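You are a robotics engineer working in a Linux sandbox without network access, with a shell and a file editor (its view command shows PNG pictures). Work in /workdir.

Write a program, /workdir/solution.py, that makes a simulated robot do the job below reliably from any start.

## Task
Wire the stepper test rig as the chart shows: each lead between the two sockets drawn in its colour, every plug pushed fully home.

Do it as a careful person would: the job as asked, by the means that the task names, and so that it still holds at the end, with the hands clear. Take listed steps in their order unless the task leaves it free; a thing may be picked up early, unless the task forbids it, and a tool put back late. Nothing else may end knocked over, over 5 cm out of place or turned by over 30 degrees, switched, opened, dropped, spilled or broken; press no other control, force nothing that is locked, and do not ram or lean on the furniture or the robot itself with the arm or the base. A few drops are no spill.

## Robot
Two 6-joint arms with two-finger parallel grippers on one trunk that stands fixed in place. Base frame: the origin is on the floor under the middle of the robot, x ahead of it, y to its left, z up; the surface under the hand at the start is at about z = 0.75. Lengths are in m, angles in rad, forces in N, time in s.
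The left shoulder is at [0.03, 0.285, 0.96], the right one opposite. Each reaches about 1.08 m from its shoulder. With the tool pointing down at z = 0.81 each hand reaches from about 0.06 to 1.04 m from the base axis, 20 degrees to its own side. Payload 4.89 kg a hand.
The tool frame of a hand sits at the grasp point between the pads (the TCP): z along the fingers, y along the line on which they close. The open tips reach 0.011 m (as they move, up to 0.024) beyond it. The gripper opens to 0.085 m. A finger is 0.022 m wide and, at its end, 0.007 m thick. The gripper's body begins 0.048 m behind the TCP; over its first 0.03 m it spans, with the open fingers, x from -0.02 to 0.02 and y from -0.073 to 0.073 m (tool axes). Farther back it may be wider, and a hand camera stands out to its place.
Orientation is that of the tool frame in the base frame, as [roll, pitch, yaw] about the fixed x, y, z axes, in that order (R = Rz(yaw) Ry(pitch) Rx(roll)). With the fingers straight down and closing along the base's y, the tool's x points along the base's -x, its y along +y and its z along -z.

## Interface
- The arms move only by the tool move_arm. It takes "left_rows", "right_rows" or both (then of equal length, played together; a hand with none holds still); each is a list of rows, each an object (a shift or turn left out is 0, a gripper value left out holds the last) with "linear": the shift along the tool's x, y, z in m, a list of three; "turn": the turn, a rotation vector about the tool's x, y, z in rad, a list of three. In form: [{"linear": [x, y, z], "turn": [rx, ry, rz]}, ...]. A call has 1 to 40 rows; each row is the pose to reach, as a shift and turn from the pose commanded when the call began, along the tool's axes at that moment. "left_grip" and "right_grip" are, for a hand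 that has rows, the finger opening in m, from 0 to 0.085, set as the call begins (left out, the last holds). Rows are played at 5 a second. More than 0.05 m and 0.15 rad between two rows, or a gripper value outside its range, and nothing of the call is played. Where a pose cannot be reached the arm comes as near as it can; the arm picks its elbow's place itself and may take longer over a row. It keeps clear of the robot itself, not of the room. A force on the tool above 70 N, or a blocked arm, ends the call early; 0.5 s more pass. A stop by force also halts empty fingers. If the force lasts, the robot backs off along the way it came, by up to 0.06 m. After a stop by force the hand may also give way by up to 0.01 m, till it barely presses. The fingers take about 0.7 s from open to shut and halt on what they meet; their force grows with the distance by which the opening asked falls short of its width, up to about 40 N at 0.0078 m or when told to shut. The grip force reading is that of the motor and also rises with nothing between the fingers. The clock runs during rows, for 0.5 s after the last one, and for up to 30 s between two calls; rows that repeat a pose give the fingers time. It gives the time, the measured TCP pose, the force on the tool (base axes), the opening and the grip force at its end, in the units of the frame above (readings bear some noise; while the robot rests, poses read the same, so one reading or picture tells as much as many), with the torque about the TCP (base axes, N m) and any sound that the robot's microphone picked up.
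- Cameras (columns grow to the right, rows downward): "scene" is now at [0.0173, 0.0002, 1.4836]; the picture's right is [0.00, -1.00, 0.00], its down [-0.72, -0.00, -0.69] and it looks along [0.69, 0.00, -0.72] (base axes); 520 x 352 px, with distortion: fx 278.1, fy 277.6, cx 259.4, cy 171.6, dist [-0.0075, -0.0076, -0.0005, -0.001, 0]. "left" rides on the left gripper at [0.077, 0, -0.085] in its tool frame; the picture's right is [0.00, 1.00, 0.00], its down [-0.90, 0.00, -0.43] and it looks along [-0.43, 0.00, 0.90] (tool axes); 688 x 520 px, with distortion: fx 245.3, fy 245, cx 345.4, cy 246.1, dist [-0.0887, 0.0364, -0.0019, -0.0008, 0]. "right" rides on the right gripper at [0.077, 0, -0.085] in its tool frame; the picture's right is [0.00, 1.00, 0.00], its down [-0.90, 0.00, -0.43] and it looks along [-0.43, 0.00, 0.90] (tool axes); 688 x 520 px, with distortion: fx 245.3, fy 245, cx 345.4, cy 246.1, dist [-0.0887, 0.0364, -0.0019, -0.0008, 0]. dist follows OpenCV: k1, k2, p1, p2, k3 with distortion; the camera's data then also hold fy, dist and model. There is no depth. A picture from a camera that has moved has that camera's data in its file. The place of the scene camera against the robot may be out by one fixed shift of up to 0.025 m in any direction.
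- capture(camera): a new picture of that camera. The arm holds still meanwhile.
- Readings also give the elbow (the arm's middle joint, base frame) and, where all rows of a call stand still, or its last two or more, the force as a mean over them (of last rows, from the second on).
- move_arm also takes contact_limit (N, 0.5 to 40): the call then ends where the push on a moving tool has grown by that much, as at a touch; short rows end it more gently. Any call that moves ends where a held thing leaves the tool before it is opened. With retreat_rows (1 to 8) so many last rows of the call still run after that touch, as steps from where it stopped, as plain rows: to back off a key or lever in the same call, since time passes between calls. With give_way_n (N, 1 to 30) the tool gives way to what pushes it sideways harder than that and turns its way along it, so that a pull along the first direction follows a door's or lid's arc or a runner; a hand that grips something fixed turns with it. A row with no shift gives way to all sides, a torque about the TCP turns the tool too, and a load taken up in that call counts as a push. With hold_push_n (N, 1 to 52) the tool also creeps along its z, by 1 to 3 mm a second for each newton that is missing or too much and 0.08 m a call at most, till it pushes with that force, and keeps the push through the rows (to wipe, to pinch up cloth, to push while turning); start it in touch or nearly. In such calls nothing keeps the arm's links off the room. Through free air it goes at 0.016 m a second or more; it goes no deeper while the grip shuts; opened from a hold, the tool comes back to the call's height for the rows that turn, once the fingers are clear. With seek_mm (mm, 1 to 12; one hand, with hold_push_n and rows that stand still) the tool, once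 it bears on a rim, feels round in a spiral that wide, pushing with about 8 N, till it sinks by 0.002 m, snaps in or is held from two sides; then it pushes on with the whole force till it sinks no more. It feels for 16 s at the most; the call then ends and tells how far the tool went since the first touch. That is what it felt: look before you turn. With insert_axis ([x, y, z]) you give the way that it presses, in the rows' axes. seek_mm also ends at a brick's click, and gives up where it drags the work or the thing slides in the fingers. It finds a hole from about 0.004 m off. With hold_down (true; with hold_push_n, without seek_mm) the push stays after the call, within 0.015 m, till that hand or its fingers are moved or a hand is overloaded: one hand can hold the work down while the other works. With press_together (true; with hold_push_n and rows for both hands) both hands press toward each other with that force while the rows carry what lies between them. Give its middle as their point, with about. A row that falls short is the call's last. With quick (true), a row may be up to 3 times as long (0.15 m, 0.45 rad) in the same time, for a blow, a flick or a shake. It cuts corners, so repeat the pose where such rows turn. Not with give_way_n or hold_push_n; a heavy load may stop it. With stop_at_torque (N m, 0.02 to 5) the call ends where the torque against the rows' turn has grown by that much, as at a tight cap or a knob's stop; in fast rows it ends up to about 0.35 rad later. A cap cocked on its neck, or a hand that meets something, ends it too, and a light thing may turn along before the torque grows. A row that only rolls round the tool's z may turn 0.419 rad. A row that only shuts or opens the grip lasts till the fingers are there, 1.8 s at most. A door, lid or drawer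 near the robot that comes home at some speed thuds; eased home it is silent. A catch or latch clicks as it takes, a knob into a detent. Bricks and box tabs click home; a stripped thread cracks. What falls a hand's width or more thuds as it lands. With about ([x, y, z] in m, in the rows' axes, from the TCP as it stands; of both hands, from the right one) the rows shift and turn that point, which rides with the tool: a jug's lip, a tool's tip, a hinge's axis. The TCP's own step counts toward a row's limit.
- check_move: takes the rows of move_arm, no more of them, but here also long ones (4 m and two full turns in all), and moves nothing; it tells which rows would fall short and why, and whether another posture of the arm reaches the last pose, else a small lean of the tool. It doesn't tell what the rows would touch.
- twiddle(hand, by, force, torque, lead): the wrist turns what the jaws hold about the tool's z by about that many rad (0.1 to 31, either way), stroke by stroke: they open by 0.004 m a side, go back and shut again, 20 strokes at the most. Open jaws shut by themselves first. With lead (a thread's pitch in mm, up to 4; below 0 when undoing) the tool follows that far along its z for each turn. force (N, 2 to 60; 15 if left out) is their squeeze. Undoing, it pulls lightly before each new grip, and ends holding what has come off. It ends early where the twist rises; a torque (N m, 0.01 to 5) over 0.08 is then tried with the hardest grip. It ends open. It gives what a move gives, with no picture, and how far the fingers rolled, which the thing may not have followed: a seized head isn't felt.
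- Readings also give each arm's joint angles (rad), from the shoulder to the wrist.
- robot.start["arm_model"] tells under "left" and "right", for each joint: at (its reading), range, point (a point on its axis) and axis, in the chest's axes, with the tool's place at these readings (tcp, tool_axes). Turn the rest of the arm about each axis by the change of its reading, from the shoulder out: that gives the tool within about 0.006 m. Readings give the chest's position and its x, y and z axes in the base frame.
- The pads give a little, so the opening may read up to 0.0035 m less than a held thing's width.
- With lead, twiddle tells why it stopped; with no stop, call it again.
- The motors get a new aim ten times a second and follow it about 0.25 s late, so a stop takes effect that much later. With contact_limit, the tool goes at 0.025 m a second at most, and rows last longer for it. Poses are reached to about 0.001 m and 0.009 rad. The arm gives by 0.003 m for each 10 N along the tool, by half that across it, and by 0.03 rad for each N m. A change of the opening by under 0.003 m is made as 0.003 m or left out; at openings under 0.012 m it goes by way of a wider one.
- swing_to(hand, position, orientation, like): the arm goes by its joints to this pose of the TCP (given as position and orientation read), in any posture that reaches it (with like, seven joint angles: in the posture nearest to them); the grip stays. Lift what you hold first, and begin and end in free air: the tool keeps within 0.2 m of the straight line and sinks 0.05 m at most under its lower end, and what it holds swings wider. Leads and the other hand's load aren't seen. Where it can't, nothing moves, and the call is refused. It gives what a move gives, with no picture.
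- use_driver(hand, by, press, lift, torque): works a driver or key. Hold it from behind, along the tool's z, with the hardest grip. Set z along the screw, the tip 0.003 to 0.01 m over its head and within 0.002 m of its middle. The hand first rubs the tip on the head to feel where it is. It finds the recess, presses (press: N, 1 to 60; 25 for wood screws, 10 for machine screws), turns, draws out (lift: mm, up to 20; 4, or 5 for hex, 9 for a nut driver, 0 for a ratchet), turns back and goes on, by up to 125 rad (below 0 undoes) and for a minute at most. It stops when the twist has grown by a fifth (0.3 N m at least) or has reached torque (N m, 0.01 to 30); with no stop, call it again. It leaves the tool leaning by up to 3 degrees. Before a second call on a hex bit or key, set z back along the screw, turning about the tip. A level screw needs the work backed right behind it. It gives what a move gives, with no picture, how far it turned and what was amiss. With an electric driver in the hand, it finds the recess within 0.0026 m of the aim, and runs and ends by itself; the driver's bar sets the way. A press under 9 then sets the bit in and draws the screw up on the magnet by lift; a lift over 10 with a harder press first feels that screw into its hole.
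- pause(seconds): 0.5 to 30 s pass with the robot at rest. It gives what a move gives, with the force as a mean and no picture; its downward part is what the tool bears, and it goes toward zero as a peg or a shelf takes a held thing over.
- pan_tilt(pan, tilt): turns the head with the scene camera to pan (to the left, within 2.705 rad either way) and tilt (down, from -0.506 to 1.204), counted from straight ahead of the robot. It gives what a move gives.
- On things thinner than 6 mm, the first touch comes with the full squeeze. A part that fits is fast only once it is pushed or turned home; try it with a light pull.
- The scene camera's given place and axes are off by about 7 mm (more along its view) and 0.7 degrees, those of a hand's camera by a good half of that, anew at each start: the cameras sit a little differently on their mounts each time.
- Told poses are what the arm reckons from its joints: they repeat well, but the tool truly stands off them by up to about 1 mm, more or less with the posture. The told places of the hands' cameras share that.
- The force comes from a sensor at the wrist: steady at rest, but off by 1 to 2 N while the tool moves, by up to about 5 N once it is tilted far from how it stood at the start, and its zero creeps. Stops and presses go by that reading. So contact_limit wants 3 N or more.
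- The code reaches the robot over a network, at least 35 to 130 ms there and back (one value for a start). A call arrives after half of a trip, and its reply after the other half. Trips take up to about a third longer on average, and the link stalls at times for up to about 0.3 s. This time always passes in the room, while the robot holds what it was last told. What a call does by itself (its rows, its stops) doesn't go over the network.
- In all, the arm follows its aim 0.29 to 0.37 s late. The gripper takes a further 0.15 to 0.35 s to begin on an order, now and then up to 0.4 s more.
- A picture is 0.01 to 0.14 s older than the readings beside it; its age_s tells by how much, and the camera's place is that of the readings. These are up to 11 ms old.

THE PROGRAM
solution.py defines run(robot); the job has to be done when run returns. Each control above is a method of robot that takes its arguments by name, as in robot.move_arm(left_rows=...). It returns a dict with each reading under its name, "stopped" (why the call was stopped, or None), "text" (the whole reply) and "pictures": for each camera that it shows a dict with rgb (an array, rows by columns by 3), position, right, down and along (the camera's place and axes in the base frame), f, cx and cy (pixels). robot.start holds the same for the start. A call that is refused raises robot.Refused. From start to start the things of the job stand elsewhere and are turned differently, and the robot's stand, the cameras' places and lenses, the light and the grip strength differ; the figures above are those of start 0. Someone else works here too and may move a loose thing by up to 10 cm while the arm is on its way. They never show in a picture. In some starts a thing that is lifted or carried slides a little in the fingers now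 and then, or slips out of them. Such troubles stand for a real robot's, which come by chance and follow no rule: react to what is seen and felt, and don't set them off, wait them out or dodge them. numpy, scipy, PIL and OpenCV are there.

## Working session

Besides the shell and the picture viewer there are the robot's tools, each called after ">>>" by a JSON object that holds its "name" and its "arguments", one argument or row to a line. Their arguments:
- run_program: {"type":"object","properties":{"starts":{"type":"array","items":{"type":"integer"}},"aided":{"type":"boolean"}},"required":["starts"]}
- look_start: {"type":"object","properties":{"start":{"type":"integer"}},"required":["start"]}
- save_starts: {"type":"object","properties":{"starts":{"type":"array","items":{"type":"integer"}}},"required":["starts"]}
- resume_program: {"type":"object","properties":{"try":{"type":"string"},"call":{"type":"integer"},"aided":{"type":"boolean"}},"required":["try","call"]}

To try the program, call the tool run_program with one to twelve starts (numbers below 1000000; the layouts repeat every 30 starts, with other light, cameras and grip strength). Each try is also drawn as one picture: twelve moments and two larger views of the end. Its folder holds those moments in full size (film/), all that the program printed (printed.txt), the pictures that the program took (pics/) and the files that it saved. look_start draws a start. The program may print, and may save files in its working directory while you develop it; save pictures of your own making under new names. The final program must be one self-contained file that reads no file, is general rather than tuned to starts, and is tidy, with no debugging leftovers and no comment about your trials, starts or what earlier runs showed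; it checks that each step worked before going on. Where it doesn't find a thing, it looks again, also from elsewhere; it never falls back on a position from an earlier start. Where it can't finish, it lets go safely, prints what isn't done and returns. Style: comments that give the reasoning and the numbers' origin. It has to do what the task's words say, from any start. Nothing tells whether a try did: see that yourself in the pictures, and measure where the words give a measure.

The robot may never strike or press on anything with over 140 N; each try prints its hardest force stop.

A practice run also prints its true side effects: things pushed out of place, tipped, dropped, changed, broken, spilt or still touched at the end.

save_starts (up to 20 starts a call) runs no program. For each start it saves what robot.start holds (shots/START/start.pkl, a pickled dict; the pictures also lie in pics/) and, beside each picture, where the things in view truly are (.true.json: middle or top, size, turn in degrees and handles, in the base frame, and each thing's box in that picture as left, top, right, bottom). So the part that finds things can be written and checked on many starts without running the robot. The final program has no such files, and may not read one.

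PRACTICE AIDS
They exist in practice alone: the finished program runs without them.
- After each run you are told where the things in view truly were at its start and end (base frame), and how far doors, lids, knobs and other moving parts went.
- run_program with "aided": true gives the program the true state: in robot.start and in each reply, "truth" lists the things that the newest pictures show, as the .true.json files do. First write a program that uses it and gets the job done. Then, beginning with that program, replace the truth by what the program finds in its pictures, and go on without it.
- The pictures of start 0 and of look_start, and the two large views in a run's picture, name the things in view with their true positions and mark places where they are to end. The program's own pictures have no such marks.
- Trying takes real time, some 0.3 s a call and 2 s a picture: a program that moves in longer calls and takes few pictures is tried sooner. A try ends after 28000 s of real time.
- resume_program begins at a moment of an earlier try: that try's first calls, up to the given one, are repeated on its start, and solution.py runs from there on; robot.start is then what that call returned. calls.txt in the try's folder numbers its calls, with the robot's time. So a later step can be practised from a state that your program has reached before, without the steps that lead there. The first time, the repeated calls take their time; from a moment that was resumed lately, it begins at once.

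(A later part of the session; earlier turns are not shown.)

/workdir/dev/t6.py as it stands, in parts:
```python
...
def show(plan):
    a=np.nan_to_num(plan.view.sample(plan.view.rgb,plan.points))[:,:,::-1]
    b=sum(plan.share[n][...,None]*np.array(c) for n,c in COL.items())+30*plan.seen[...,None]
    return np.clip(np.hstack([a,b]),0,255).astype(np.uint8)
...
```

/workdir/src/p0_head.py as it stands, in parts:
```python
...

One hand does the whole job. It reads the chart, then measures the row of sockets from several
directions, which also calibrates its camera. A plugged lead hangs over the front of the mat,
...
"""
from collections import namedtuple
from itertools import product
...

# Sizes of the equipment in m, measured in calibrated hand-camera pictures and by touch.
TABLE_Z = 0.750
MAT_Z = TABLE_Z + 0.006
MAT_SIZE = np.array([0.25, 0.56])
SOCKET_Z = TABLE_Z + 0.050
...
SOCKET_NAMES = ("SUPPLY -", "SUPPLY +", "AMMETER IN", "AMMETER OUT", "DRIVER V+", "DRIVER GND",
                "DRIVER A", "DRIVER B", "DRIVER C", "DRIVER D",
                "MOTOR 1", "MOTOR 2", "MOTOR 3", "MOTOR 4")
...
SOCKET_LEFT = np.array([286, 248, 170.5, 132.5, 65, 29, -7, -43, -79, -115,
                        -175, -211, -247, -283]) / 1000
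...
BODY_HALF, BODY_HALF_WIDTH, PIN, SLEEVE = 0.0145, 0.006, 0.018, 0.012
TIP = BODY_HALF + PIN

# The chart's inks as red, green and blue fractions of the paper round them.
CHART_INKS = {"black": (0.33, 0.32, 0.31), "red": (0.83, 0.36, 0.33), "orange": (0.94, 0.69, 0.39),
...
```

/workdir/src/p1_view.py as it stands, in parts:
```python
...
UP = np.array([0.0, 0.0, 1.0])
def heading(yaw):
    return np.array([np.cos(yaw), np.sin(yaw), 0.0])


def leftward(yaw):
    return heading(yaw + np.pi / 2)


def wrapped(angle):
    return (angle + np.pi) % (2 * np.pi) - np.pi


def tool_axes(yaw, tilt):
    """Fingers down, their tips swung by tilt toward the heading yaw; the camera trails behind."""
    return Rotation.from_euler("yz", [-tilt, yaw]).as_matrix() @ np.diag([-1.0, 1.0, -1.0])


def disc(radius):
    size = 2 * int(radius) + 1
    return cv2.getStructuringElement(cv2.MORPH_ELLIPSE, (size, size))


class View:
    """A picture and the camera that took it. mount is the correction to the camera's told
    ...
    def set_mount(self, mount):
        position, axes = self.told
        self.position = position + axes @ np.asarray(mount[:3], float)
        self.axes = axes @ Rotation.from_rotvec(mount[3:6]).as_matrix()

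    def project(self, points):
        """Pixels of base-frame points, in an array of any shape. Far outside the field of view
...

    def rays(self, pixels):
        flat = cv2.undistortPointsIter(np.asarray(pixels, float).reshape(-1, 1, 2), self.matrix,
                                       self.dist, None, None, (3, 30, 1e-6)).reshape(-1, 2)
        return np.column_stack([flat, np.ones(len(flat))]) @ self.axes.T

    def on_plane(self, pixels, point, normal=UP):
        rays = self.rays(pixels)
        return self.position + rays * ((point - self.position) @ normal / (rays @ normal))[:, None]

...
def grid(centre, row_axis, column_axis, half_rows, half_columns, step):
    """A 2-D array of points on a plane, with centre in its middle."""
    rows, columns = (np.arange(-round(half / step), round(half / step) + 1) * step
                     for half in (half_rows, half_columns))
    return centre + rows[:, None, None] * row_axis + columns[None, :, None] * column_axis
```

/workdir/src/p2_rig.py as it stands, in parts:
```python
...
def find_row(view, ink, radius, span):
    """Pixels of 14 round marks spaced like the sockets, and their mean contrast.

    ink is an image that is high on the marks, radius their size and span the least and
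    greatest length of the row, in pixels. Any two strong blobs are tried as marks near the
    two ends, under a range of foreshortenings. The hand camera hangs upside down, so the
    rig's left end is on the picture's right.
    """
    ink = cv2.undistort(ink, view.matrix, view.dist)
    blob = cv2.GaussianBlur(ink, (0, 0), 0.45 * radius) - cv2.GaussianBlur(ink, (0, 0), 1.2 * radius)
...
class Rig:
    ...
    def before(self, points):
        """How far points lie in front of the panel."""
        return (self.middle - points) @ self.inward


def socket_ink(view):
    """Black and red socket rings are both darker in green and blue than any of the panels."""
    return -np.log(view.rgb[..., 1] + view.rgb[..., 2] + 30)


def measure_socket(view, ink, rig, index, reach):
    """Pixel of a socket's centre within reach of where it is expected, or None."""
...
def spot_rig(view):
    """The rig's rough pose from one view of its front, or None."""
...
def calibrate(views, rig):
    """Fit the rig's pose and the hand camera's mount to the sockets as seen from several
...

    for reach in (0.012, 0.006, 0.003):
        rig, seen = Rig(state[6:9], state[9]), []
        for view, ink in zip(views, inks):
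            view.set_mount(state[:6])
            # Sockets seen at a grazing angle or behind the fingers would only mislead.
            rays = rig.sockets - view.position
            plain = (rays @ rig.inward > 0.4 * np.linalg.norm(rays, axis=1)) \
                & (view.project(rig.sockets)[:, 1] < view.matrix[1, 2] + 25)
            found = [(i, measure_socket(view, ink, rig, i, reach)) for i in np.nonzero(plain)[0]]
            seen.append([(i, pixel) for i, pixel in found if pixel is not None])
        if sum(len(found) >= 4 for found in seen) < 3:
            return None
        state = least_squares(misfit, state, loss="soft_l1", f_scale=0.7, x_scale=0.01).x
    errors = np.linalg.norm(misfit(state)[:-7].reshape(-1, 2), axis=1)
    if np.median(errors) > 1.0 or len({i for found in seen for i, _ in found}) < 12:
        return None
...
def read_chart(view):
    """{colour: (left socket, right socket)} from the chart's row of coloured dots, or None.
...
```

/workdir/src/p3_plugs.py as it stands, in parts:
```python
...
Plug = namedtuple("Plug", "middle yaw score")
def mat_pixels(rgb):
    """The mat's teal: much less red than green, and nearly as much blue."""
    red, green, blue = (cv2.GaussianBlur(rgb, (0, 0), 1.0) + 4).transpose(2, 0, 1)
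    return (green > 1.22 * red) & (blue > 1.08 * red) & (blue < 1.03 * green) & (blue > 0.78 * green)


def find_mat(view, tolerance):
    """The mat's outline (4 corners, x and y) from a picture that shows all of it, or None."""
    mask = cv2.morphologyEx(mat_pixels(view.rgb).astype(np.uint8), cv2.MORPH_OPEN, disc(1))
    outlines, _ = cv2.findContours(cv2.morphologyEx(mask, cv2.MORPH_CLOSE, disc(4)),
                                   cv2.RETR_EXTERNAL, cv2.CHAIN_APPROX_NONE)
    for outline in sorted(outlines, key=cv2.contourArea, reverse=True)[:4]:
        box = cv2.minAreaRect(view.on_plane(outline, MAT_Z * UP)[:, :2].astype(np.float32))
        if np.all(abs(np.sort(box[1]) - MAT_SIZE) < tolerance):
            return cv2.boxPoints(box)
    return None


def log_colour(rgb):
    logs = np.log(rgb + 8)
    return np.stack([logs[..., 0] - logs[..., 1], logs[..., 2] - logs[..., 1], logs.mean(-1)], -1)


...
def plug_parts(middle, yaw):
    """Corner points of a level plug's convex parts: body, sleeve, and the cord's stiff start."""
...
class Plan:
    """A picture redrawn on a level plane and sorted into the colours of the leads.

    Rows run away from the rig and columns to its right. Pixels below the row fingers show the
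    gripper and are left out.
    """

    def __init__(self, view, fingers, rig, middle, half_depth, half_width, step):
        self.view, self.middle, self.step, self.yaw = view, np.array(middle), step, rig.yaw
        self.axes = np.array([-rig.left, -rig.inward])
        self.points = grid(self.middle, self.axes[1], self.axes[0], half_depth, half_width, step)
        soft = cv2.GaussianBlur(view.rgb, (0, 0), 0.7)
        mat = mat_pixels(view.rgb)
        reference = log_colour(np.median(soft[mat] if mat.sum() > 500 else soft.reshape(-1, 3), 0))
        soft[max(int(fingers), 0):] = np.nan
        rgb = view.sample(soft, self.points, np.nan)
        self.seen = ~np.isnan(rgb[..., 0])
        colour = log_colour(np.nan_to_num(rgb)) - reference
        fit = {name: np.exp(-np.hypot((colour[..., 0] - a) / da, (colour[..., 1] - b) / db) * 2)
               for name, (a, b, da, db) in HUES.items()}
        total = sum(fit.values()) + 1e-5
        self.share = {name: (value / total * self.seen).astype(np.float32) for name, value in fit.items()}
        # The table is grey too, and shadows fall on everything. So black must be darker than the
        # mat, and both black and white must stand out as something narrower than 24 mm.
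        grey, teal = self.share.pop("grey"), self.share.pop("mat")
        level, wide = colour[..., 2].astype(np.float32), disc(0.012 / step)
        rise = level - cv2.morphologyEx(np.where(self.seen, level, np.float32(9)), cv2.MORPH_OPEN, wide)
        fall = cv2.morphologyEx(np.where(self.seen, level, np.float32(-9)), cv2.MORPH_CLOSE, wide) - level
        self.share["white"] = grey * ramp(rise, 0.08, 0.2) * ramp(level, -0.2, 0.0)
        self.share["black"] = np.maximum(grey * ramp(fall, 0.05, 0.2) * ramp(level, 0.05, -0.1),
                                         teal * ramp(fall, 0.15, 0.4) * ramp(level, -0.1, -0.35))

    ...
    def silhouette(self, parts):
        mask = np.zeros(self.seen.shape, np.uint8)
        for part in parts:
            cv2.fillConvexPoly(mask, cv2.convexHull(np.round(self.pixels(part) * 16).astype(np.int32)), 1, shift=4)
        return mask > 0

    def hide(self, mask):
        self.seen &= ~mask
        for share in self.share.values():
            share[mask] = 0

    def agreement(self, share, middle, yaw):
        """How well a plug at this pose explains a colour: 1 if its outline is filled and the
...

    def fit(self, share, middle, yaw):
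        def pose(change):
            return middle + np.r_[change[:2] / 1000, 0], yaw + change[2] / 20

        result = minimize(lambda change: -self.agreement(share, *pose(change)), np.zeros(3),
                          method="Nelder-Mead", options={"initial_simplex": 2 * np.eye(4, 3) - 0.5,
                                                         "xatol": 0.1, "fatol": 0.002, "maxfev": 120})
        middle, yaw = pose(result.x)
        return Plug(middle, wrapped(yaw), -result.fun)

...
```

View /workdir/v/z.png

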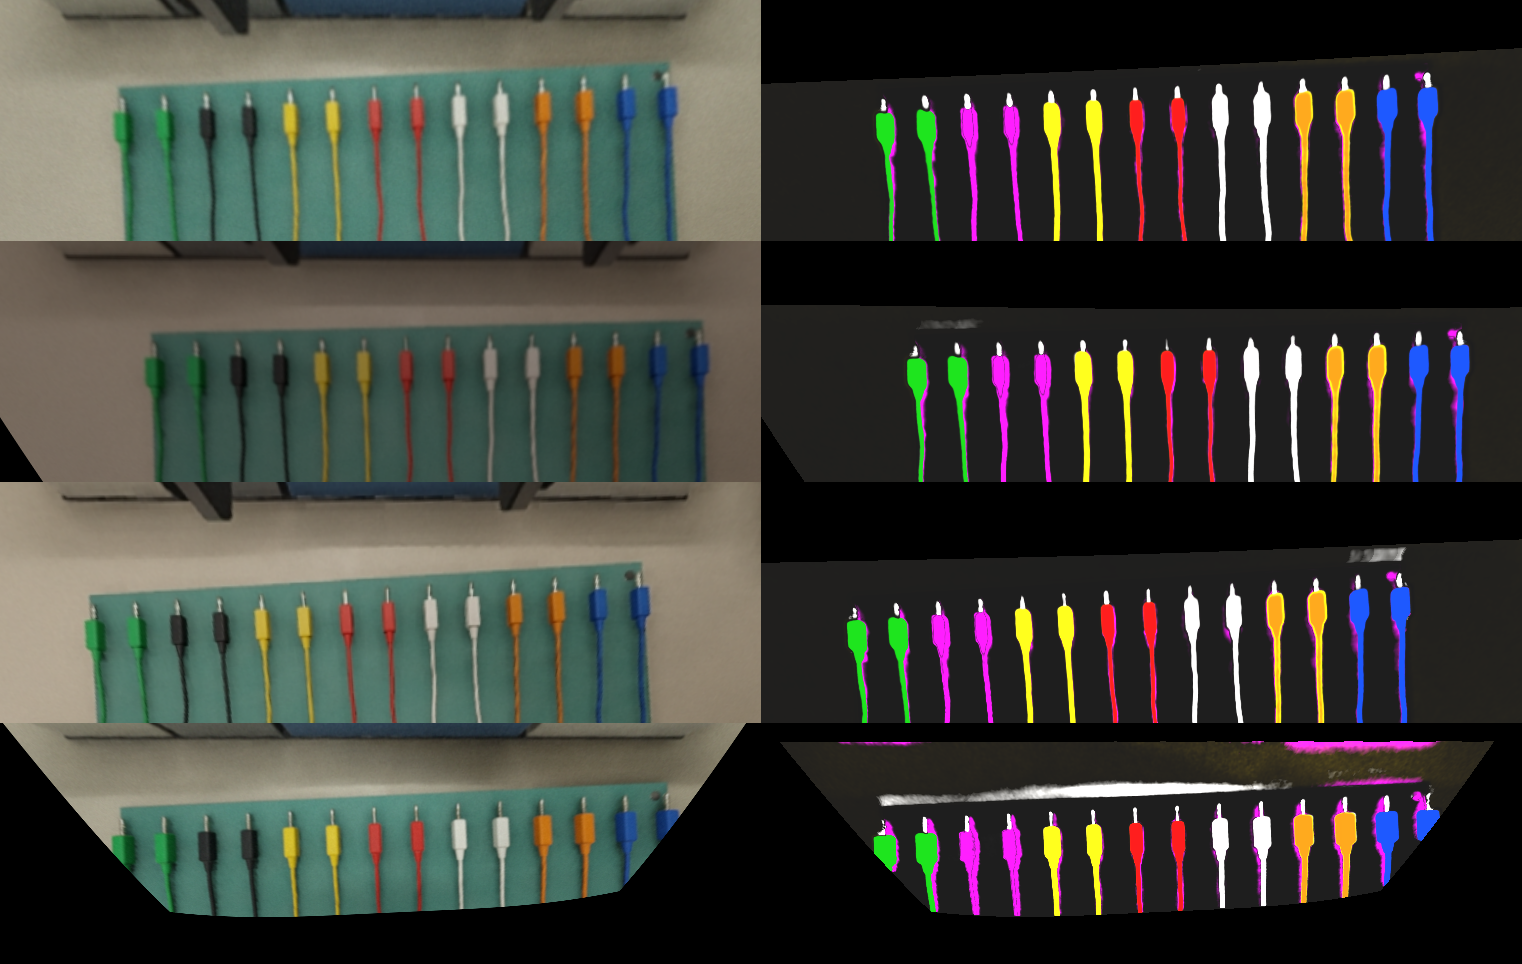

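```bash
cd /workdir && python3 - <<'EOF'
s=open('src/p3_plugs.py').read()
a=s.index('def find_mat(view'); b=s.index('def log_colour')
s=s[:a]+'''class Mat:
    """The mat that the leads lie on. Its yaw is the heading across it, away from the robot."""

    def __init__(self, middle, yaw):
        self.middle, self.yaw = np.r_[middle, MAT_Z], yaw
        self.axes = np.array([heading(yaw), leftward(yaw)])

    def offset(self, points):
        """How far points lie ahead of the mat's middle and to the left of it."""
        return (points - self.middle) @ self.axes.T

    def resting(self, point):
        """The middle of a plug that lies at this place, on the mat or on the table beside it."""
        on_mat = np.all(abs(self.offset(point)) < MAT_SIZE / 2 + 0.003)
        return np.r_[point[:2], (MAT_Z if on_mat else TABLE_Z) + BODY_HALF_WIDTH]


def find_mat(view, tolerance):
    """The mat from a picture that shows all of it, or None."""
    mask = cv2.morphologyEx(mat_pixels(view.rgb).astype(np.uint8), cv2.MORPH_OPEN, disc(1))
    outlines, _ = cv2.findContours(cv2.morphologyEx(mask, cv2.MORPH_CLOSE, disc(4)),
                                   cv2.RETR_EXTERNAL, cv2.CHAIN_APPROX_NONE)
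    for outline in sorted(outlines, key=cv2.contourArea, reverse=True)[:4]:
        middle, size, turn = cv2.minAreaRect(view.on_plane(outline, MAT_Z * UP)[:, :2].astype(np.float32))
        if np.all(abs(np.sort(size) - MAT_SIZE) < tolerance):
            turn += 90 * (size[0] > size[1])
            return Mat(middle, np.radians((turn + 90) % 180 - 90))
    return None


'''+s[b:]
a=s.index('    def fit(self, share')
s=s[:a]+'''    def values(self, image, points):
        pixels = self.pixels(points)
        return map_coordinates(image.astype(np.float32), [pixels[..., 1], pixels[..., 0]], order=1)

    def fit(self, share, middle, yaw):
        """The plug pose near this one that best explains a colour."""
        def pose(change):
            return middle + np.r_[change[:2] / 1000, 0], yaw + change[2] / 20

        result = minimize(lambda change: -self.agreement(share, *pose(change)), np.zeros(3),
                          method="Nelder-Mead", options={"initial_simplex": 2 * np.eye(4, 3) - 0.5,
                                                         "xatol": 0.1, "fatol": 0.002, "maxfev": 120})
        middle, yaw = pose(result.x)
        # Farther out than the pin reaches, only the cord can cross a short arc behind the plug.
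        arc = middle - (TIP + 0.008) * np.array([heading(yaw + turn) for turn in np.linspace(-0.4, 0.4, 21)])
        return Plug(middle, wrapped(yaw), -result.fun - 0.15 * (1 - self.values(share, arc).max()))

    def plugs(self, name, count, mat):
        """Up to count loose plugs of this colour that are wholly in view, the plainest first."""
        share, found = self.share[name].copy(), []
        offsets = grid(np.zeros(3), self.axes[1], self.axes[0], 0.018, 0.018, self.step)
        turns = np.arange(12) * np.pi / 12
        bodies = [(abs(offsets @ heading(turn)) < BODY_HALF) & (abs(offsets @ leftward(turn)) < BODY_HALF_WIDTH)
                  for turn in turns]
        for _ in range(count + 2):
            filled = np.array([cv2.filter2D(share, -1, (body / body.sum()).astype(np.float32),
                                            borderType=cv2.BORDER_CONSTANT) for body in bodies])
            turn, row, column = np.unravel_index(filled.argmax(), filled.shape)
            if filled.max() < 0.5:
                break
            start = self.points[row, column]
            start = self.view.on_plane(self.view.project(start), mat.resting(start))[0]
            # The sleeve and the cord tell which end is the back.
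            plug = max((self.fit(share, start, turns[turn] + half) for half in (0, np.pi)),
                       key=lambda plug: plug.score)
            around = grid(plug.middle, heading(plug.yaw), leftward(plug.yaw), 0.028, 0.008, 0.004)
            if plug.score > 0.45 and self.values(self.seen, around).min() > 0.5:
                found.append(plug)
            covered = self.silhouette(plug_parts(plug.middle, plug.yaw)[:2]).astype(np.uint8)
            share[cv2.dilate(covered, disc(0.0015 / self.step)) > 0] = 0
        return sorted(found, key=lambda plug: -plug.score)[:count]

    def foreign(self, name):
        """Where other leads than this one show. Its own rim and shadow are left out."""
        own = cv2.dilate((self.share[name] > 0.5).astype(np.uint8), disc(0.004 / self.step))
        return (sum(share for other, share in self.share.items() if other != name) > 0.6) & (own == 0)


'''
s=s.replace('''    def __init__(self, view, fingers, rig, middle, half_depth, half_width, step):
        self.view, self.middle, self.step, self.yaw = view, np.array(middle), step, rig.yaw''','''    def __init__(self, view, rig, middle, half_depth, half_width, step):
        self.view, self.middle, self.step = view, np.array(middle), step''')
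s=s.replace("soft[max(int(fingers), 0):] = np.nan","soft[view.fingertip_row():] = np.nan")
s=s.replace('''Rows run away from the rig and columns to its right. Pixels below the row fingers show the
    gripper and are left out.''','''Rows run away from the rig and columns to its right. The gripper is left out.''')
open('src/p3_plugs.py','w').write(s)

s=open('src/p1_view.py').read()
s=s.replace('''    def rays(self, pixels):''','''    def fingertip_row(self):
        """In a hand camera's picture, the gripper shows only below this row."""
        reach = np.array([0.011, 0.0, 0.026]) - CAMERA
        rise = np.arctan2(-reach[0], reach[2]) - CAMERA_TILT
        return int(self.matrix[1, 2] + self.matrix[1, 1] * np.tan(rise)) - 2

    def rays(self, pixels):''')
s=s.replace('''def disc(radius):''','''def camera_pose(target, yaw, tilt, distance, rise):
    """A hand pose that shows target from this distance, by the angle rise above the camera's
    axis and so clear of the fingers."""
    axes, sight = tool_axes(yaw, tilt), CAMERA_TILT - rise
    return target - axes @ (CAMERA + distance * np.array([-np.sin(sight), 0, np.cos(sight)])), axes


def disc(radius):''')
open('src/p1_view.py','w').write(s)

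s=open('src/p2_rig.py').read()
s=s.replace('''        return (self.middle - points) @ self.inward
''','''        return (self.middle - points) @ self.inward

    def aside(self, points):
        """How far points lie to the left of the row's middle."""
        return (points - self.middle) @ self.left

    def at(self, aside, before, height):
        return np.r_[(self.middle + aside * self.left - before * self.inward)[:2], height]
''')
s=s.replace("(view.project(rig.sockets)[:, 1] < view.matrix[1, 2] + 25)","(view.project(rig.sockets)[:, 1] < view.fingertip_row() + 5)")
open('src/p2_rig.py','w').write(s)

s=open('src/p0_head.py').read()
s=s.replace('''# The chart's inks''','''# The hand camera's place in the tool frame, and how far it looks in toward the fingers.
CAMERA, CAMERA_TILT = np.array([0.077, 0.0, -0.085]), np.radians(25.5)
# The hand leans back so that its body stays clear of the rig's boxes when a plug goes home.
TILT = np.radians(15)
# Leaning so, the fingertips clear the mat by 1.5 mm with the TCP this far above a plug's axis.
# Holding the plug 7 mm behind its middle leaves 5 mm between the fingers and the panel.
GRASP_ABOVE, GRASP_BEHIND = 0.0212, 0.007
# 7 mm of play on each side of a plug, and as much to a plug in the next socket.
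OPENING = 0.026
# The arm gives by 1 mm for each 2.7 N of push on a plug.
STIFFNESS = 2700.0
# A plugged lead hangs out to 0.2 m from the panel, so waiting plugs are laid down behind that.
BACK_ROW = 0.228
# The cord is 0.36 m long; with its bends, plugs this far apart do not yet drag one another.
SPAN = 0.285

# The chart's inks''')
open('src/p0_head.py','w').write(s)
EOF
cat > src/p4_hand.py <<'EOF'
# ---------------------------------------------------------------- the hand

class Trouble(Exception):
    """A step did not work. The hand is freed, and the job goes on from a fresh look."""


class Hand:
    """One arm, steered by poses in the base frame. A pose is (TCP position, tool axes)."""

    def __init__(self, robot, side):
        self.robot, self.side, self.mount = robot, side, np.zeros(6)
        self.heard = []
        self.read(robot.start)

    def read(self, reply):
        self.position = np.array(reply[self.side + "_position"], float)
        self.axes = Rotation.from_euler("xyz", reply[self.side + "_orientation"]).as_matrix()
        self.force = np.array(reply[self.side + "_ft_force"], float)
        self.width = reply[self.side + "_width"]
        self.stopped = reply.get("stopped")
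        self.heard += re.findall(r"\b(snap|pop)\b", " ".join(re.findall(r"heard:.*", reply.get("text", ""))))

    def play(self, rows, grip=None, **options):
        if grip is not None:
            options[self.side + "_grip"] = grip
        self.read(self.robot.move_arm(**{self.side + "_rows": rows}, **options))

    def move(self, *poses, step=0.045, **options):
        """Go through the poses in straight lines, by step m a row at most. False if stopped."""
        path, (start, start_axes) = [], (self.position, self.axes)
        for end, end_axes in poses:
            turn = Rotation.from_matrix(start_axes.T @ end_axes).as_rotvec()
            # A row may turn by 0.15 rad for its 0.05 m; turns are slowed in that proportion.
            count = int(max(np.linalg.norm(end - start), np.linalg.norm(turn) / 3) / step) + 1
            path += [(start + part * (end - start), start_axes @ Rotation.from_rotvec(part * turn).as_matrix())
                     for part in np.arange(1, count + 1) / count]
            start, start_axes = end, end_axes
        for first in range(0, len(path), 40):
            self.play([{"linear": ((position - self.position) @ self.axes).tolist(),
                        "turn": Rotation.from_matrix(self.axes.T @ axes).as_rotvec().tolist()}
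                       for position, axes in path[first:first + 40]], **options)
            if self.stopped:
                return False
        return True

    def travel(self, *poses, **options):
        """A move through free air, which has to arrive."""
        if not self.move(*poses, **options) or np.linalg.norm(self.position - poses[-1][0]) > 0.015:
            raise Trouble(f"the hand did not arrive ({self.stopped or 'out of reach'})")

    def shifted(self, shift):
        return self.position + shift, self.axes

    def grip(self, width):
        self.play([{"linear": [0.0, 0.0, 0.0]}], grip=width)

    def look(self, pose=None, **options):
        if pose is not None:
            self.travel(pose, **options)
        return View(self.robot.capture(camera=self.side)["pictures"][self.side], self.mount)


EOF
cat > src/p5_job.py <<'EOF'
# ---------------------------------------------------------------- the job

def first_found(attempts, what):
    for result in attempts:
        if result is not None:
            return result
    raise Trouble(f"cannot find {what}")


class Job:
    def __init__(self, robot):
        self.robot, self.hand = robot, Hand(robot, "right")
        self.mat = self.rig = self.chart = None
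        self.home = set()
        # Where the TCP is on the held plug: (behind its middle, above its axis), or None.
        self.hold = None

    # ------------------------------------------------------------ survey

    def scene_views(self):
        yield View(self.robot.start["pictures"]["scene"])
        for pan, tilt in ((0.0, 0.8), (-0.4, 0.8), (0.4, 0.8), (0.0, 1.1), (0.0, 0.5)):
            self.robot.pan_tilt(pan=pan, tilt=tilt)
            yield View(self.robot.capture(camera="scene")["pictures"]["scene"])

    def survey(self):
        """Find the mat, read the chart, and measure the rig."""
        hand = self.hand
        # The right arm reaches every socket, so the left one only has to keep out of its way.
        Hand(self.robot, "left").travel((np.array([0.40, 0.62, 1.12]), tool_axes(0, 0)))
        self.mat = mat = first_found((find_mat(view, 0.06) for view in self.scene_views()), "the mat")
        ahead, left = mat.axes
        # The rig stands about 0.2 m beyond the mat's middle, and the chart 0.2 m behind that.
        row = mat.middle + 0.19 * ahead + (SOCKET_Z - MAT_Z) * UP
        chart = mat.middle + 0.41 * ahead + 0.275 * UP
        shifts = ((0.0, 0.0), (0.03, 0.0), (0.03, 0.06), (0.03, -0.06), (0.08, 0.0))
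        self.chart = first_found((read_chart(hand.look(camera_pose(
            chart + aside * left, mat.yaw, 0.84, 0.29 + back, 0.14))) for back, aside in shifts), "the chart")
        self.rig, hand.mount = first_found(
            (self.measure_rig(row + aside * left, 0.22 + back) for back, aside in shifts), "the sockets")
        self.mat = first_found((find_mat(hand.look((mat.middle + 0.06 * ahead + height * UP, tool_axes(mat.yaw, 0))),
                                         0.02) for height in (0.26, 0.32)), "the mat")

    def measure_rig(self, row, distance):
        """The rig's pose and the camera's mount from a front view and five more, or None."""
        front = self.hand.look(camera_pose(row, self.mat.yaw, 0.73, distance, 0.21))
        rig = spot_rig(front)
        if rig is None:
            return None
        # Views from both sides and from above, mirrored so that their errors cancel.
        others = [self.hand.look(camera_pose(rig.middle + aside * rig.left, rig.yaw + turn, tilt, 0.23, 0.21))
                  for aside, turn, tilt in ((-0.15, 0.55, 0.45), (-0.15, -0.55, 0.45), (0.0, 0.0, 0.25),
                                            (0.15, 0.55, 0.45), (0.15, -0.55, 0.45))]
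        return calibrate([front] + others, rig)

    def plan(self, pose, middle, half_depth, half_width, step):
        plan = Plan(self.hand.look(pose, grip=OPENING), self.rig, self.mat.resting(middle), half_depth, half_width, step)
        plan.hide(self.rig.before(plan.points) < 0.008)
        return plan

    def overview(self, aside=0.0, height=0.25):
        """A plan of the table from the panel to its near edge."""
        rig = self.rig
        pose = rig.at(aside, 0.11, MAT_Z + height), tool_axes(rig.yaw, 0)
        return self.plan(pose, rig.at(aside, 0.17, MAT_Z), 0.17, 0.42, 0.001)

    def loose_plugs(self, colour, plan):
        """The plugs of this lead that are not home, from left to right."""
        count = len(self.empty(colour))
        plugs = plan.plugs(colour, count, self.mat)
        for aside in (0.0, 0.2, -0.2, 0.4, -0.4):
            if len(plugs) >= count:
                break
            plugs += [new for new in self.overview(aside, 0.18).plugs(colour, count, self.mat)
                      if all(np.linalg.norm(new.middle - old.middle) > 0.012 for old in plugs)]
        if len(plugs) < count:
            raise Trouble(f"cannot find a {colour} plug")
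        plugs = sorted(plugs, key=lambda plug: -plug.score)[:count]
        return sorted(plugs, key=lambda plug: -self.rig.aside(plug.middle))

    # ------------------------------------------------------------ handling one plug

    def holding(self, middle, yaw):
        """The hand's pose that puts the held plug at this pose."""
        behind, above = self.hold or (GRASP_BEHIND, GRASP_ABOVE)
        return middle - behind * heading(yaw) + above * UP, tool_axes(yaw, TILT)

    def held_middle(self, yaw):
        behind, above = self.hold
        return self.hand.position + behind * heading(yaw) - above * UP

    def check_hold(self):
        # The pads give by up to 3.5 mm; a cord caught beside the plug would add 4 mm.
        if not 0.0095 < self.hand.width < 0.0140:
            raise Trouble("the plug is not in the fingers")

    def pick(self, colour, expected):
        """Look closely at a loose plug and take hold of it. Returns it as found."""
        hand, rig = self.hand, self.rig
        position, axes = camera_pose(expected.middle, rig.yaw, TILT, 0.17, 0.30)
        position = position - rig.inward * max(0.06 - rig.before(position), 0)
        plan = self.plan((position, axes), expected.middle, 0.07, 0.07, 0.0005)
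        near = [plug for plug in plan.plugs(colour, 2, self.mat) if np.linalg.norm(plug.middle - expected.middle) < 0.015]
        if not near:
            raise Trouble(f"the {colour} plug is no longer there")
        plug = min(near, key=lambda plug: np.linalg.norm(plug.middle - expected.middle))
        position, axes = self.holding(plug.middle, plug.yaw)
        hand.travel((position + 0.06 * UP, axes), (position + 0.02 * UP, axes))
        hand.move((position, axes), contact_limit=6)
        above = hand.position[2] - plug.middle[2]
        if above > GRASP_ABOVE + 0.005:
            raise Trouble("something lies under the fingers")
        hand.grip(0.0)
        self.check_hold()
        self.hold = (plug.middle - hand.position) @ heading(plug.yaw), above
        return plug

    def carry(self, middle, height, stop_above):
        """Lift the held plug to this height, turn it to face the rig, and lower it over middle."""
        hand = self.hand
        position, axes = self.holding(middle, self.rig.yaw)
        level = height + self.hold[1]
        hand.travel((np.r_[hand.position[:2], level], hand.axes), (np.r_[position[:2], level], axes),
                    (position + stop_above * UP, axes), step=0.025)
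        self.check_hold()

    def let_go(self):
        """Open the fingers, and draw them off along their own length."""
        hand, self.hold = self.hand, None
        hand.grip(OPENING)
        hand.move(hand.shifted(-0.07 * hand.axes[:, 2]), step=0.025)

    def lay_down(self, middle):
        self.carry(middle, middle[2] + 0.035, 0.012)
        self.hand.move(self.holding(middle, self.rig.yaw), contact_limit=6)
        self.let_go()

    def depth(self, socket):
        """How far the held plug's pin has gone past the socket's mouth."""
        return (self.held_middle(self.rig.yaw) - self.rig.sockets[socket]) @ self.rig.inward + TIP

    def advance(self, distance, limit):
        self.hand.move(self.hand.shifted(distance * self.rig.inward), step=0.004, contact_limit=limit)

    def plug_in(self, socket):
        hand, rig = self.hand, self.rig
        mouth = rig.sockets[socket] - TIP * rig.inward
        # The plug passes over those already home, and comes down 10 mm short of the panel.
        self.carry(mouth - 0.010 * rig.inward, SOCKET_Z + 0.035, 0.0)
        hand.travel(self.holding(mouth - 0.006 * rig.inward, rig.yaw))
        unloaded = hand.force @ rig.inward
        hand.heard.clear()
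        # The pin slides in with 4 to 8 N; more than that, early on, means it met the rim.
        self.advance(0.018, 9)
        if self.depth(socket) < 0.006:
            hand.play([{"linear": [0.0, 0.0, 0.0]}] * 2, hold_push_n=12, seek_mm=5,
                      insert_axis=(rig.inward @ hand.axes).tolist())
        # It snaps home at about 14 N, and slips in the fingers at about 25 N.
        if self.depth(socket) > 0.006:
            self.advance(PIN - self.depth(socket) + 0.007, 22)
        snapped = "snap" in hand.heard
        # Take the load off the arm, or the fingers would spring against the panel as they open.
        hand.move(hand.shifted(min(hand.force @ rig.inward - unloaded, 0) / STIFFNESS * rig.inward))
        if not snapped:
            hand.move(hand.shifted(-(self.depth(socket) + 0.010) * rig.inward), step=0.01)
            raise Trouble(f"the plug did not snap into {SOCKET_NAMES[socket]}")
        self.home.add(socket)
        self.let_go()

    def recover(self):
        """After a failed step: lay down what is still held, and get the hand clear."""
        hand = self.hand
        try:
            if self.hold is not None:
                self.check_hold()
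                self.lay_down(self.taken_from)
                return
        except Trouble:
            pass
        self.let_go()

    # ------------------------------------------------------------ choosing the next move

    def empty(self, colour):
        return [socket for socket in self.chart[colour] if socket not in self.home]

    def back_row(self, aside):
        """The place in the back row at this offset. It stays 0.075 m inside the mat's near edge,
        so that less than half of the cord hangs over the table's."""
        place = self.rig.at(aside, BACK_ROW, MAT_Z)
        short = 0.075 - MAT_SIZE[0] / 2 - self.mat.offset(place)[0]
        return self.mat.resting(place + max(short, 0) * self.rig.inward)

    def free_place(self, plan, colour, start, end):
        """The first place in the back row, going from offset start to end, where the fingers
        have room and no other lead lies. None if there is none."""
        foreign = plan.foreign(colour)
        for aside in np.linspace(start, end, int(abs(end - start) / 0.005) + 1):
            place = self.back_row(aside)
            room = grid(place - 0.01 * self.rig.inward, self.rig.inward, self.rig.left, 0.03, 0.024, 0.002)
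            if abs(self.mat.offset(place)[1]) < MAT_SIZE[1] / 2 and plan.values(foreign, room).mean() < 0.01:
                return place
        return None

    def in_the_way(self, colour, plan):
        """A loose plug of another lead that this one would hang over, and that lead's colour."""
        rig, ends = self.rig, SOCKET_LEFT[list(self.chart[colour])]
        for other in self.chart:
            if other == colour or not self.empty(other):
                continue
            plugs = plan.plugs(other, len(self.empty(other)), self.mat)
            asides = [rig.aside(plug.middle) for plug in plugs]
            if not any(ends.min() - 0.035 < aside < ends.max() + 0.035 for aside in asides):
                continue
            for plug, aside in zip(plugs, asides):
                if rig.before(plug.middle) < rig.before(self.back_row(aside)) - 0.03:
                    return other, plug
        return None

    def next_move(self, colour, plan):
        """(colour, plug, target) of the move that brings this lead on; target is a socket's
        number or a place on the mat.

        The lead keeps its U shape throughout: its left plug stays on the left and goes into
        the left socket, for a cord that is crossed over kinks up and shoves its neighbours.
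        """
        rig, empty = self.rig, self.empty(colour)
        blocker = self.in_the_way(colour, plan) if len(empty) == 2 else None
        if blocker:
            return *blocker, self.back_row(rig.aside(blocker[1].middle))
        plugs = self.loose_plugs(colour, plan)
        if len(plugs) == 1:
            return colour, plugs[0], empty[0]
        asides, wanted = [rig.aside(plug.middle) for plug in plugs], SOCKET_LEFT[empty]
        # For each plug, if it went in now: how far it would be from the other, and on which side.
        spans = [np.linalg.norm(rig.sockets[empty[i]] - BODY_HALF * rig.inward - plugs[1 - i].middle) for i in (0, 1)]
        uncrossed = [wanted[0] - asides[1] > 0.04, asides[0] - wanted[1] > 0.04]
        span, first = min((spans[i] if uncrossed[i] else np.inf, i) for i in (0, 1))
        if span < SPAN:
            return colour, plugs[first], empty[first]
        # Too far: walk. The leading plug steps ahead, if possible past the other's socket; when
        # it can get no farther, the trailing one closes up.
        way = np.sign(wanted.mean() - np.mean(asides))
        lead, trail = (0, 1) if way > 0 else (1, 0)
        goal = way * min(way * wanted[trail] + 0.07, way * asides[trail] + 0.24)
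        for i, farthest in ((lead, goal), (trail, asides[lead] - way * 0.05)):
            if way * (farthest - asides[i]) > 0.05:
                place = self.free_place(plan, colour, farthest, asides[i] + way * 0.05)
                if place is not None:
                    return colour, plugs[i], place
        # No room to walk: the leading plug goes in and draws the other a little after it.
        return colour, plugs[lead], empty[lead]

    def wire(self, colour):
        """Move plugs until both of this lead's are home, or too much has gone wrong."""
        troubles = 0
        for _ in range(20):
            if not self.empty(colour) or troubles > 5:
                return
            try:
                moved, plug, target = self.next_move(colour, self.overview())
                self.taken_from = self.pick(moved, plug).middle
                if isinstance(target, int):
                    self.plug_in(target)
                else:
                    self.lay_down(target)
            except Trouble as trouble:
                print(f"{colour} lead: {trouble}")
                troubles += 1
                self.recover()

    def order(self):
        """The leads from the middle of the mat outward, for the outer ones walk through the
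        lanes that the inner ones leave. Of two equally far out, the one nearer its sockets."""
        plan = self.overview()
        asides = {colour: np.mean([self.rig.aside(plug.middle) for plug in self.loose_plugs(colour, plan)])
                  for colour in self.chart}
        lanes = sorted(asides, key=asides.get)
        return sorted(lanes, key=lambda colour: (abs(2 * lanes.index(colour) + 1 - len(lanes)),
                                                 abs(SOCKET_LEFT[list(self.chart[colour])].mean() - asides[colour])))

    def work(self):
        self.survey()
        order = self.order()
        for _ in range(2):
            for colour in order:
                self.wire(colour)
        self.overview()


def run(robot):
    job = Job(robot)
    job.work()
    print("home:", len(job.home))
EOF
sed -i 's/^from collections import namedtuple/import re\nfrom collections import namedtuple/' src/p0_head.py
cat > dev/debug.py <<'EOF'


# ======================= development wrapper (not part of the final program)
import pickle as _pk, time as _tm, traceback as _tb, builtins as _bi, os as _os
_LOG = open('log.txt', 'w'); _N = [0, 0.0, 0]; _JOB = [None]
def _f(x):
    if isinstance(x, Plug): return f'Plug({_f(x.middle)},{np.degrees(x.yaw):.0f}deg,{x.score:.2f})'
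    if isinstance(x, np.ndarray) and x.shape == (3,):
        r = _JOB[0].rig
        return f'[u{r.aside(x)*1000:.0f} d{r.before(x)*1000:.0f} z{x[2]*1000:.0f}]' if r else str(x.round(4))
    if isinstance(x, (list, tuple)): return '(' + ','.join(map(_f, x)) + ')'
    if isinstance(x, (str, int, float, type(None), set, dict)): return str(x)
    return type(x).__name__
def _log(*a): _LOG.write(f'c{_N[0]} t{_N[1]:.0f} ' + ' '.join(map(str, a)) + '\n'); _LOG.flush()
def print(*a):
    _log('PRINT', *a); _bi.print(f'c{_N[0]}', *a)
class _Proxy:
    def __init__(s, robot): s.r = robot; s.start = robot.start; s.Refused = robot.Refused
    def __getattr__(s, name):
        fn = getattr(s.r, name)
        def call(**kw):
            r = fn(**kw); _N[0] += 1; _N[1] = r.get('time_s', _N[1]); j = _JOB[0]
            if name == 'capture':
                d = dict(r['pictures'][kw['camera']]); ok, b = cv2.imencode('.png', np.ascontiguousarray(d.pop('rgb')[:, :, ::-1]))
                d.update(png=b.tobytes(), p=j.hand.position, R=j.hand.axes, w=j.hand.width, truth=r.get('truth'), call=_N[0], mount=j.hand.mount,
                         rig=j.rig and (j.rig.middle, j.rig.yaw), mat=j.mat and (j.mat.middle, j.mat.yaw), home=set(j.home))
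                with open('snaps.pk', 'ab') as f: _pk.dump(d, f)
                _log('  pic', _N[2]); _N[2] += 1
            elif 'right_position' in r:
                p = np.array(r['right_position']); F = np.array(r['right_ft_force'])
                pos = f'u{j.rig.aside(p)*1000:.1f} d{j.rig.before(p)*1000:.1f} z{p[2]*1000:.1f}' if j.rig else p.round(4)
                _log('  .', name[:4], len(kw.get('right_rows', [])), {k[:9]: v for k, v in kw.items() if 'rows' not in k and 'axis' not in k} or '', pos, 'F', F.round(1), f"w{r['right_width']*1000:.1f}",
                     f"g{r['right_finger_force']:.0f}", r['stopped'] or '', *re.findall(r'heard:.*', r['text']), *(re.findall(r'(?:seek|note).*', r['text'])))
            return r
        return call
def _wrap(name):
    fn = getattr(Job, name)
    def g(self, *a, **k):
        if name in ('plug_in', 'lay_down', 'recover', 'wire', 'reseat', 'drag'): _log(name.upper(), _f(a))
        r = fn(self, *a, **k)
        if r is not None: _log(name, _f(a), '->', _f(r), *(['hold', np.round(np.array(self.hold) * 1000, 1)] if name == 'pick' else []))
        if name == 'survey': _log('rig', self.rig.middle.round(4), np.degrees(self.rig.yaw).round(2), 'mat', self.mat.middle.round(4), np.degrees(self.mat.yaw).round(2), 'mount', (self.hand.mount * 1000).round(1), self.chart)
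        return r
    setattr(Job, name, g)
for _n in 'survey order next_move pick plug_in lay_down recover wire loose_plugs inspect reseat drag doubtful'.split():
    if hasattr(Job, _n): _wrap(_n)
_init = Job.__init__
def _i(self, robot): _init(self, robot); _JOB[0] = self
Job.__init__ = _i
_run = run
def run(robot):
    try: _run(_Proxy(robot))
    except Exception: _log(_tb.format_exc()); raise
    _bi.print(f'end t{_N[1]:.0f} calls {_N[0]} pics {_N[2]}')
EOF
cat > dev/build.sh <<'EOF'
#!/bin/bash
cd /workdir
cat src/p[0-9]*.py > final.py
if [ "$1" = final ]; then cp final.py solution.py; else cat final.py dev/debug.py $1 > solution.py; fi
python3 -m py_compile solution.py && wc -l final.py
EOF
chmod +x dev/build.sh; dev/build.sh
cat > dev/t5.py <<'EOF'
import pickle,glob,time
exec(open('final.py').read())
np.set_printoptions(precision=2,suppress=True,linewidth=200)
names='green black yellow red white orange blue'.split()
def plugs(truth):
    q=np.array([t['centre'] for t in truth if t['name']=='banana plug']); q=q[np.argsort(-q[:,1])]
    k=np.array([0,1,2,3,6,7,10,11,12,13]); f=np.polyfit(k,q,1)
    return np.arange(14)[:,None]*f[0]+f[1], np.arctan2(f[0][0],-f[0][1])
for s in (24,20,17):
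    S=pickle.load(open(f'runs/007_start{s}/snaps.pkl','rb'))
    V=[View(x) for x in S]; rig,m=calibrate(V[1:7],spot_rig(V[4]))
    P,yaw=plugs(S[1]['truth']); P=P-0.009*heading(yaw)
    V[1].set_mount(m); mat=find_mat(V[1],0.03); print(s,'mat',mat.middle,np.degrees([mat.yaw,yaw]),V[1].fingertip_row(),V[1].project(S[1]['p']+S[1]['R']@[0.011,0,0.026])[1])
    for k in (1,6,8):
        v=V[k]; v.set_mount(m); t=time.time()
        plan=Plan(v,rig,rig.at(0,0.17,0.762),0.2,0.4,0.001)
        plan.hide(rig.before(plan.points)<0.008)
        E=[];sc=[]
        for n in names:
            for p in plan.plugs(n,2,mat):
                i=np.argmin(np.linalg.norm(P-p.middle,axis=1)); E.append(np.r_[(p.middle-P[i])[:2]*1000,np.degrees(p.yaw-yaw)]); sc.append(n[:3]+'%.2f'%p.score+('' if names[i//2]==n else '!!'))
        if E: print('  ',k,len(E),np.median(E,0),np.abs(E-np.median(E,0)).max(0),*(sc if k==1 else [min(x[3:] for x in sc)]),round(time.time()-t,1))
EOF
python3 dev/t5.py; grep -h -i "heard" runs/00[456]*/printed.txt | head -3
```

```text
855 final.py
24 mat [ 0.61 -0.12  0.76] [0.03 0.09] 266 262.19268750777724
   1 14 [-0.44 -1.58 -0.5 ] [1.12 2.25 1.75] gre0.88 gre0.83 bla0.77 bla0.76 yel0.83 yel0.81 red0.87 red0.87 whi0.79 whi0.77 ora0.77 ora0.76 blu0.89 blu0.89 3.7
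   6 12 [ 1.23 -1.79 -0.17] [0.4  1.6  2.78] 0.76 3.3
20 mat [ 0.39 -0.17  0.76] [1.43 1.47] 266 268.5655274007902
   1 14 [-0.67  0.7  -0.07] [0.93 0.74 1.28] gre0.91 gre0.87 bla0.81 bla0.79 yel0.86 yel0.85 red0.87 red0.87 whi0.85 whi0.85 ora0.73 ora0.70 blu0.90 blu0.90 3.3
   6 12 [ 0.34  1.35 -0.1 ] [0.49 0.94 1.56] 0.77 3.3
17 mat [ 0.45 -0.07  0.76] [1.47 1.5 ] 266 270.05840618017766
   1 14 [-0.65 -1.42 -0.02] [1.47 1.67 2.17] gre0.89 gre0.84 bla0.79 bla0.77 yel0.84 yel0.84 red0.87 red0.85 whi0.81 whi0.79 ora0.73 ora0.67 blu0.89 blu0.87 3.4
   6 12 [ 0.43 -0.98 -0.1 ] [0.54 2.02 2.04] 0.79 3.3
push t 59.1 p [0.7724 0.1786 0.8209] F [-9.1  4.2 -0.8] w 0.0122 ['heard: snap']
pull t 70.5 p [0.7612 0.1783 0.8204] F [-1.5  5.1 -2.1] w 0.0122 ['heard: pop']
```

```bash
cd /workdir && sed -i 's/np.tan(rise)) - 2$/np.tan(rise)) - 7/' src/p1_view.py && sed -i 's/view.fingertip_row() + 5)/view.fingertip_row() + 10)/' src/p2_rig.py && dev/build.sh && wc -l src/*
```

```text
855 final.py
   64 src/p0_head.py
   95 src/p1_view.py
  152 src/p2_rig.py
  188 src/p3_plugs.py
   62 src/p4_hand.py
  294 src/p5_job.py
  855 total
```

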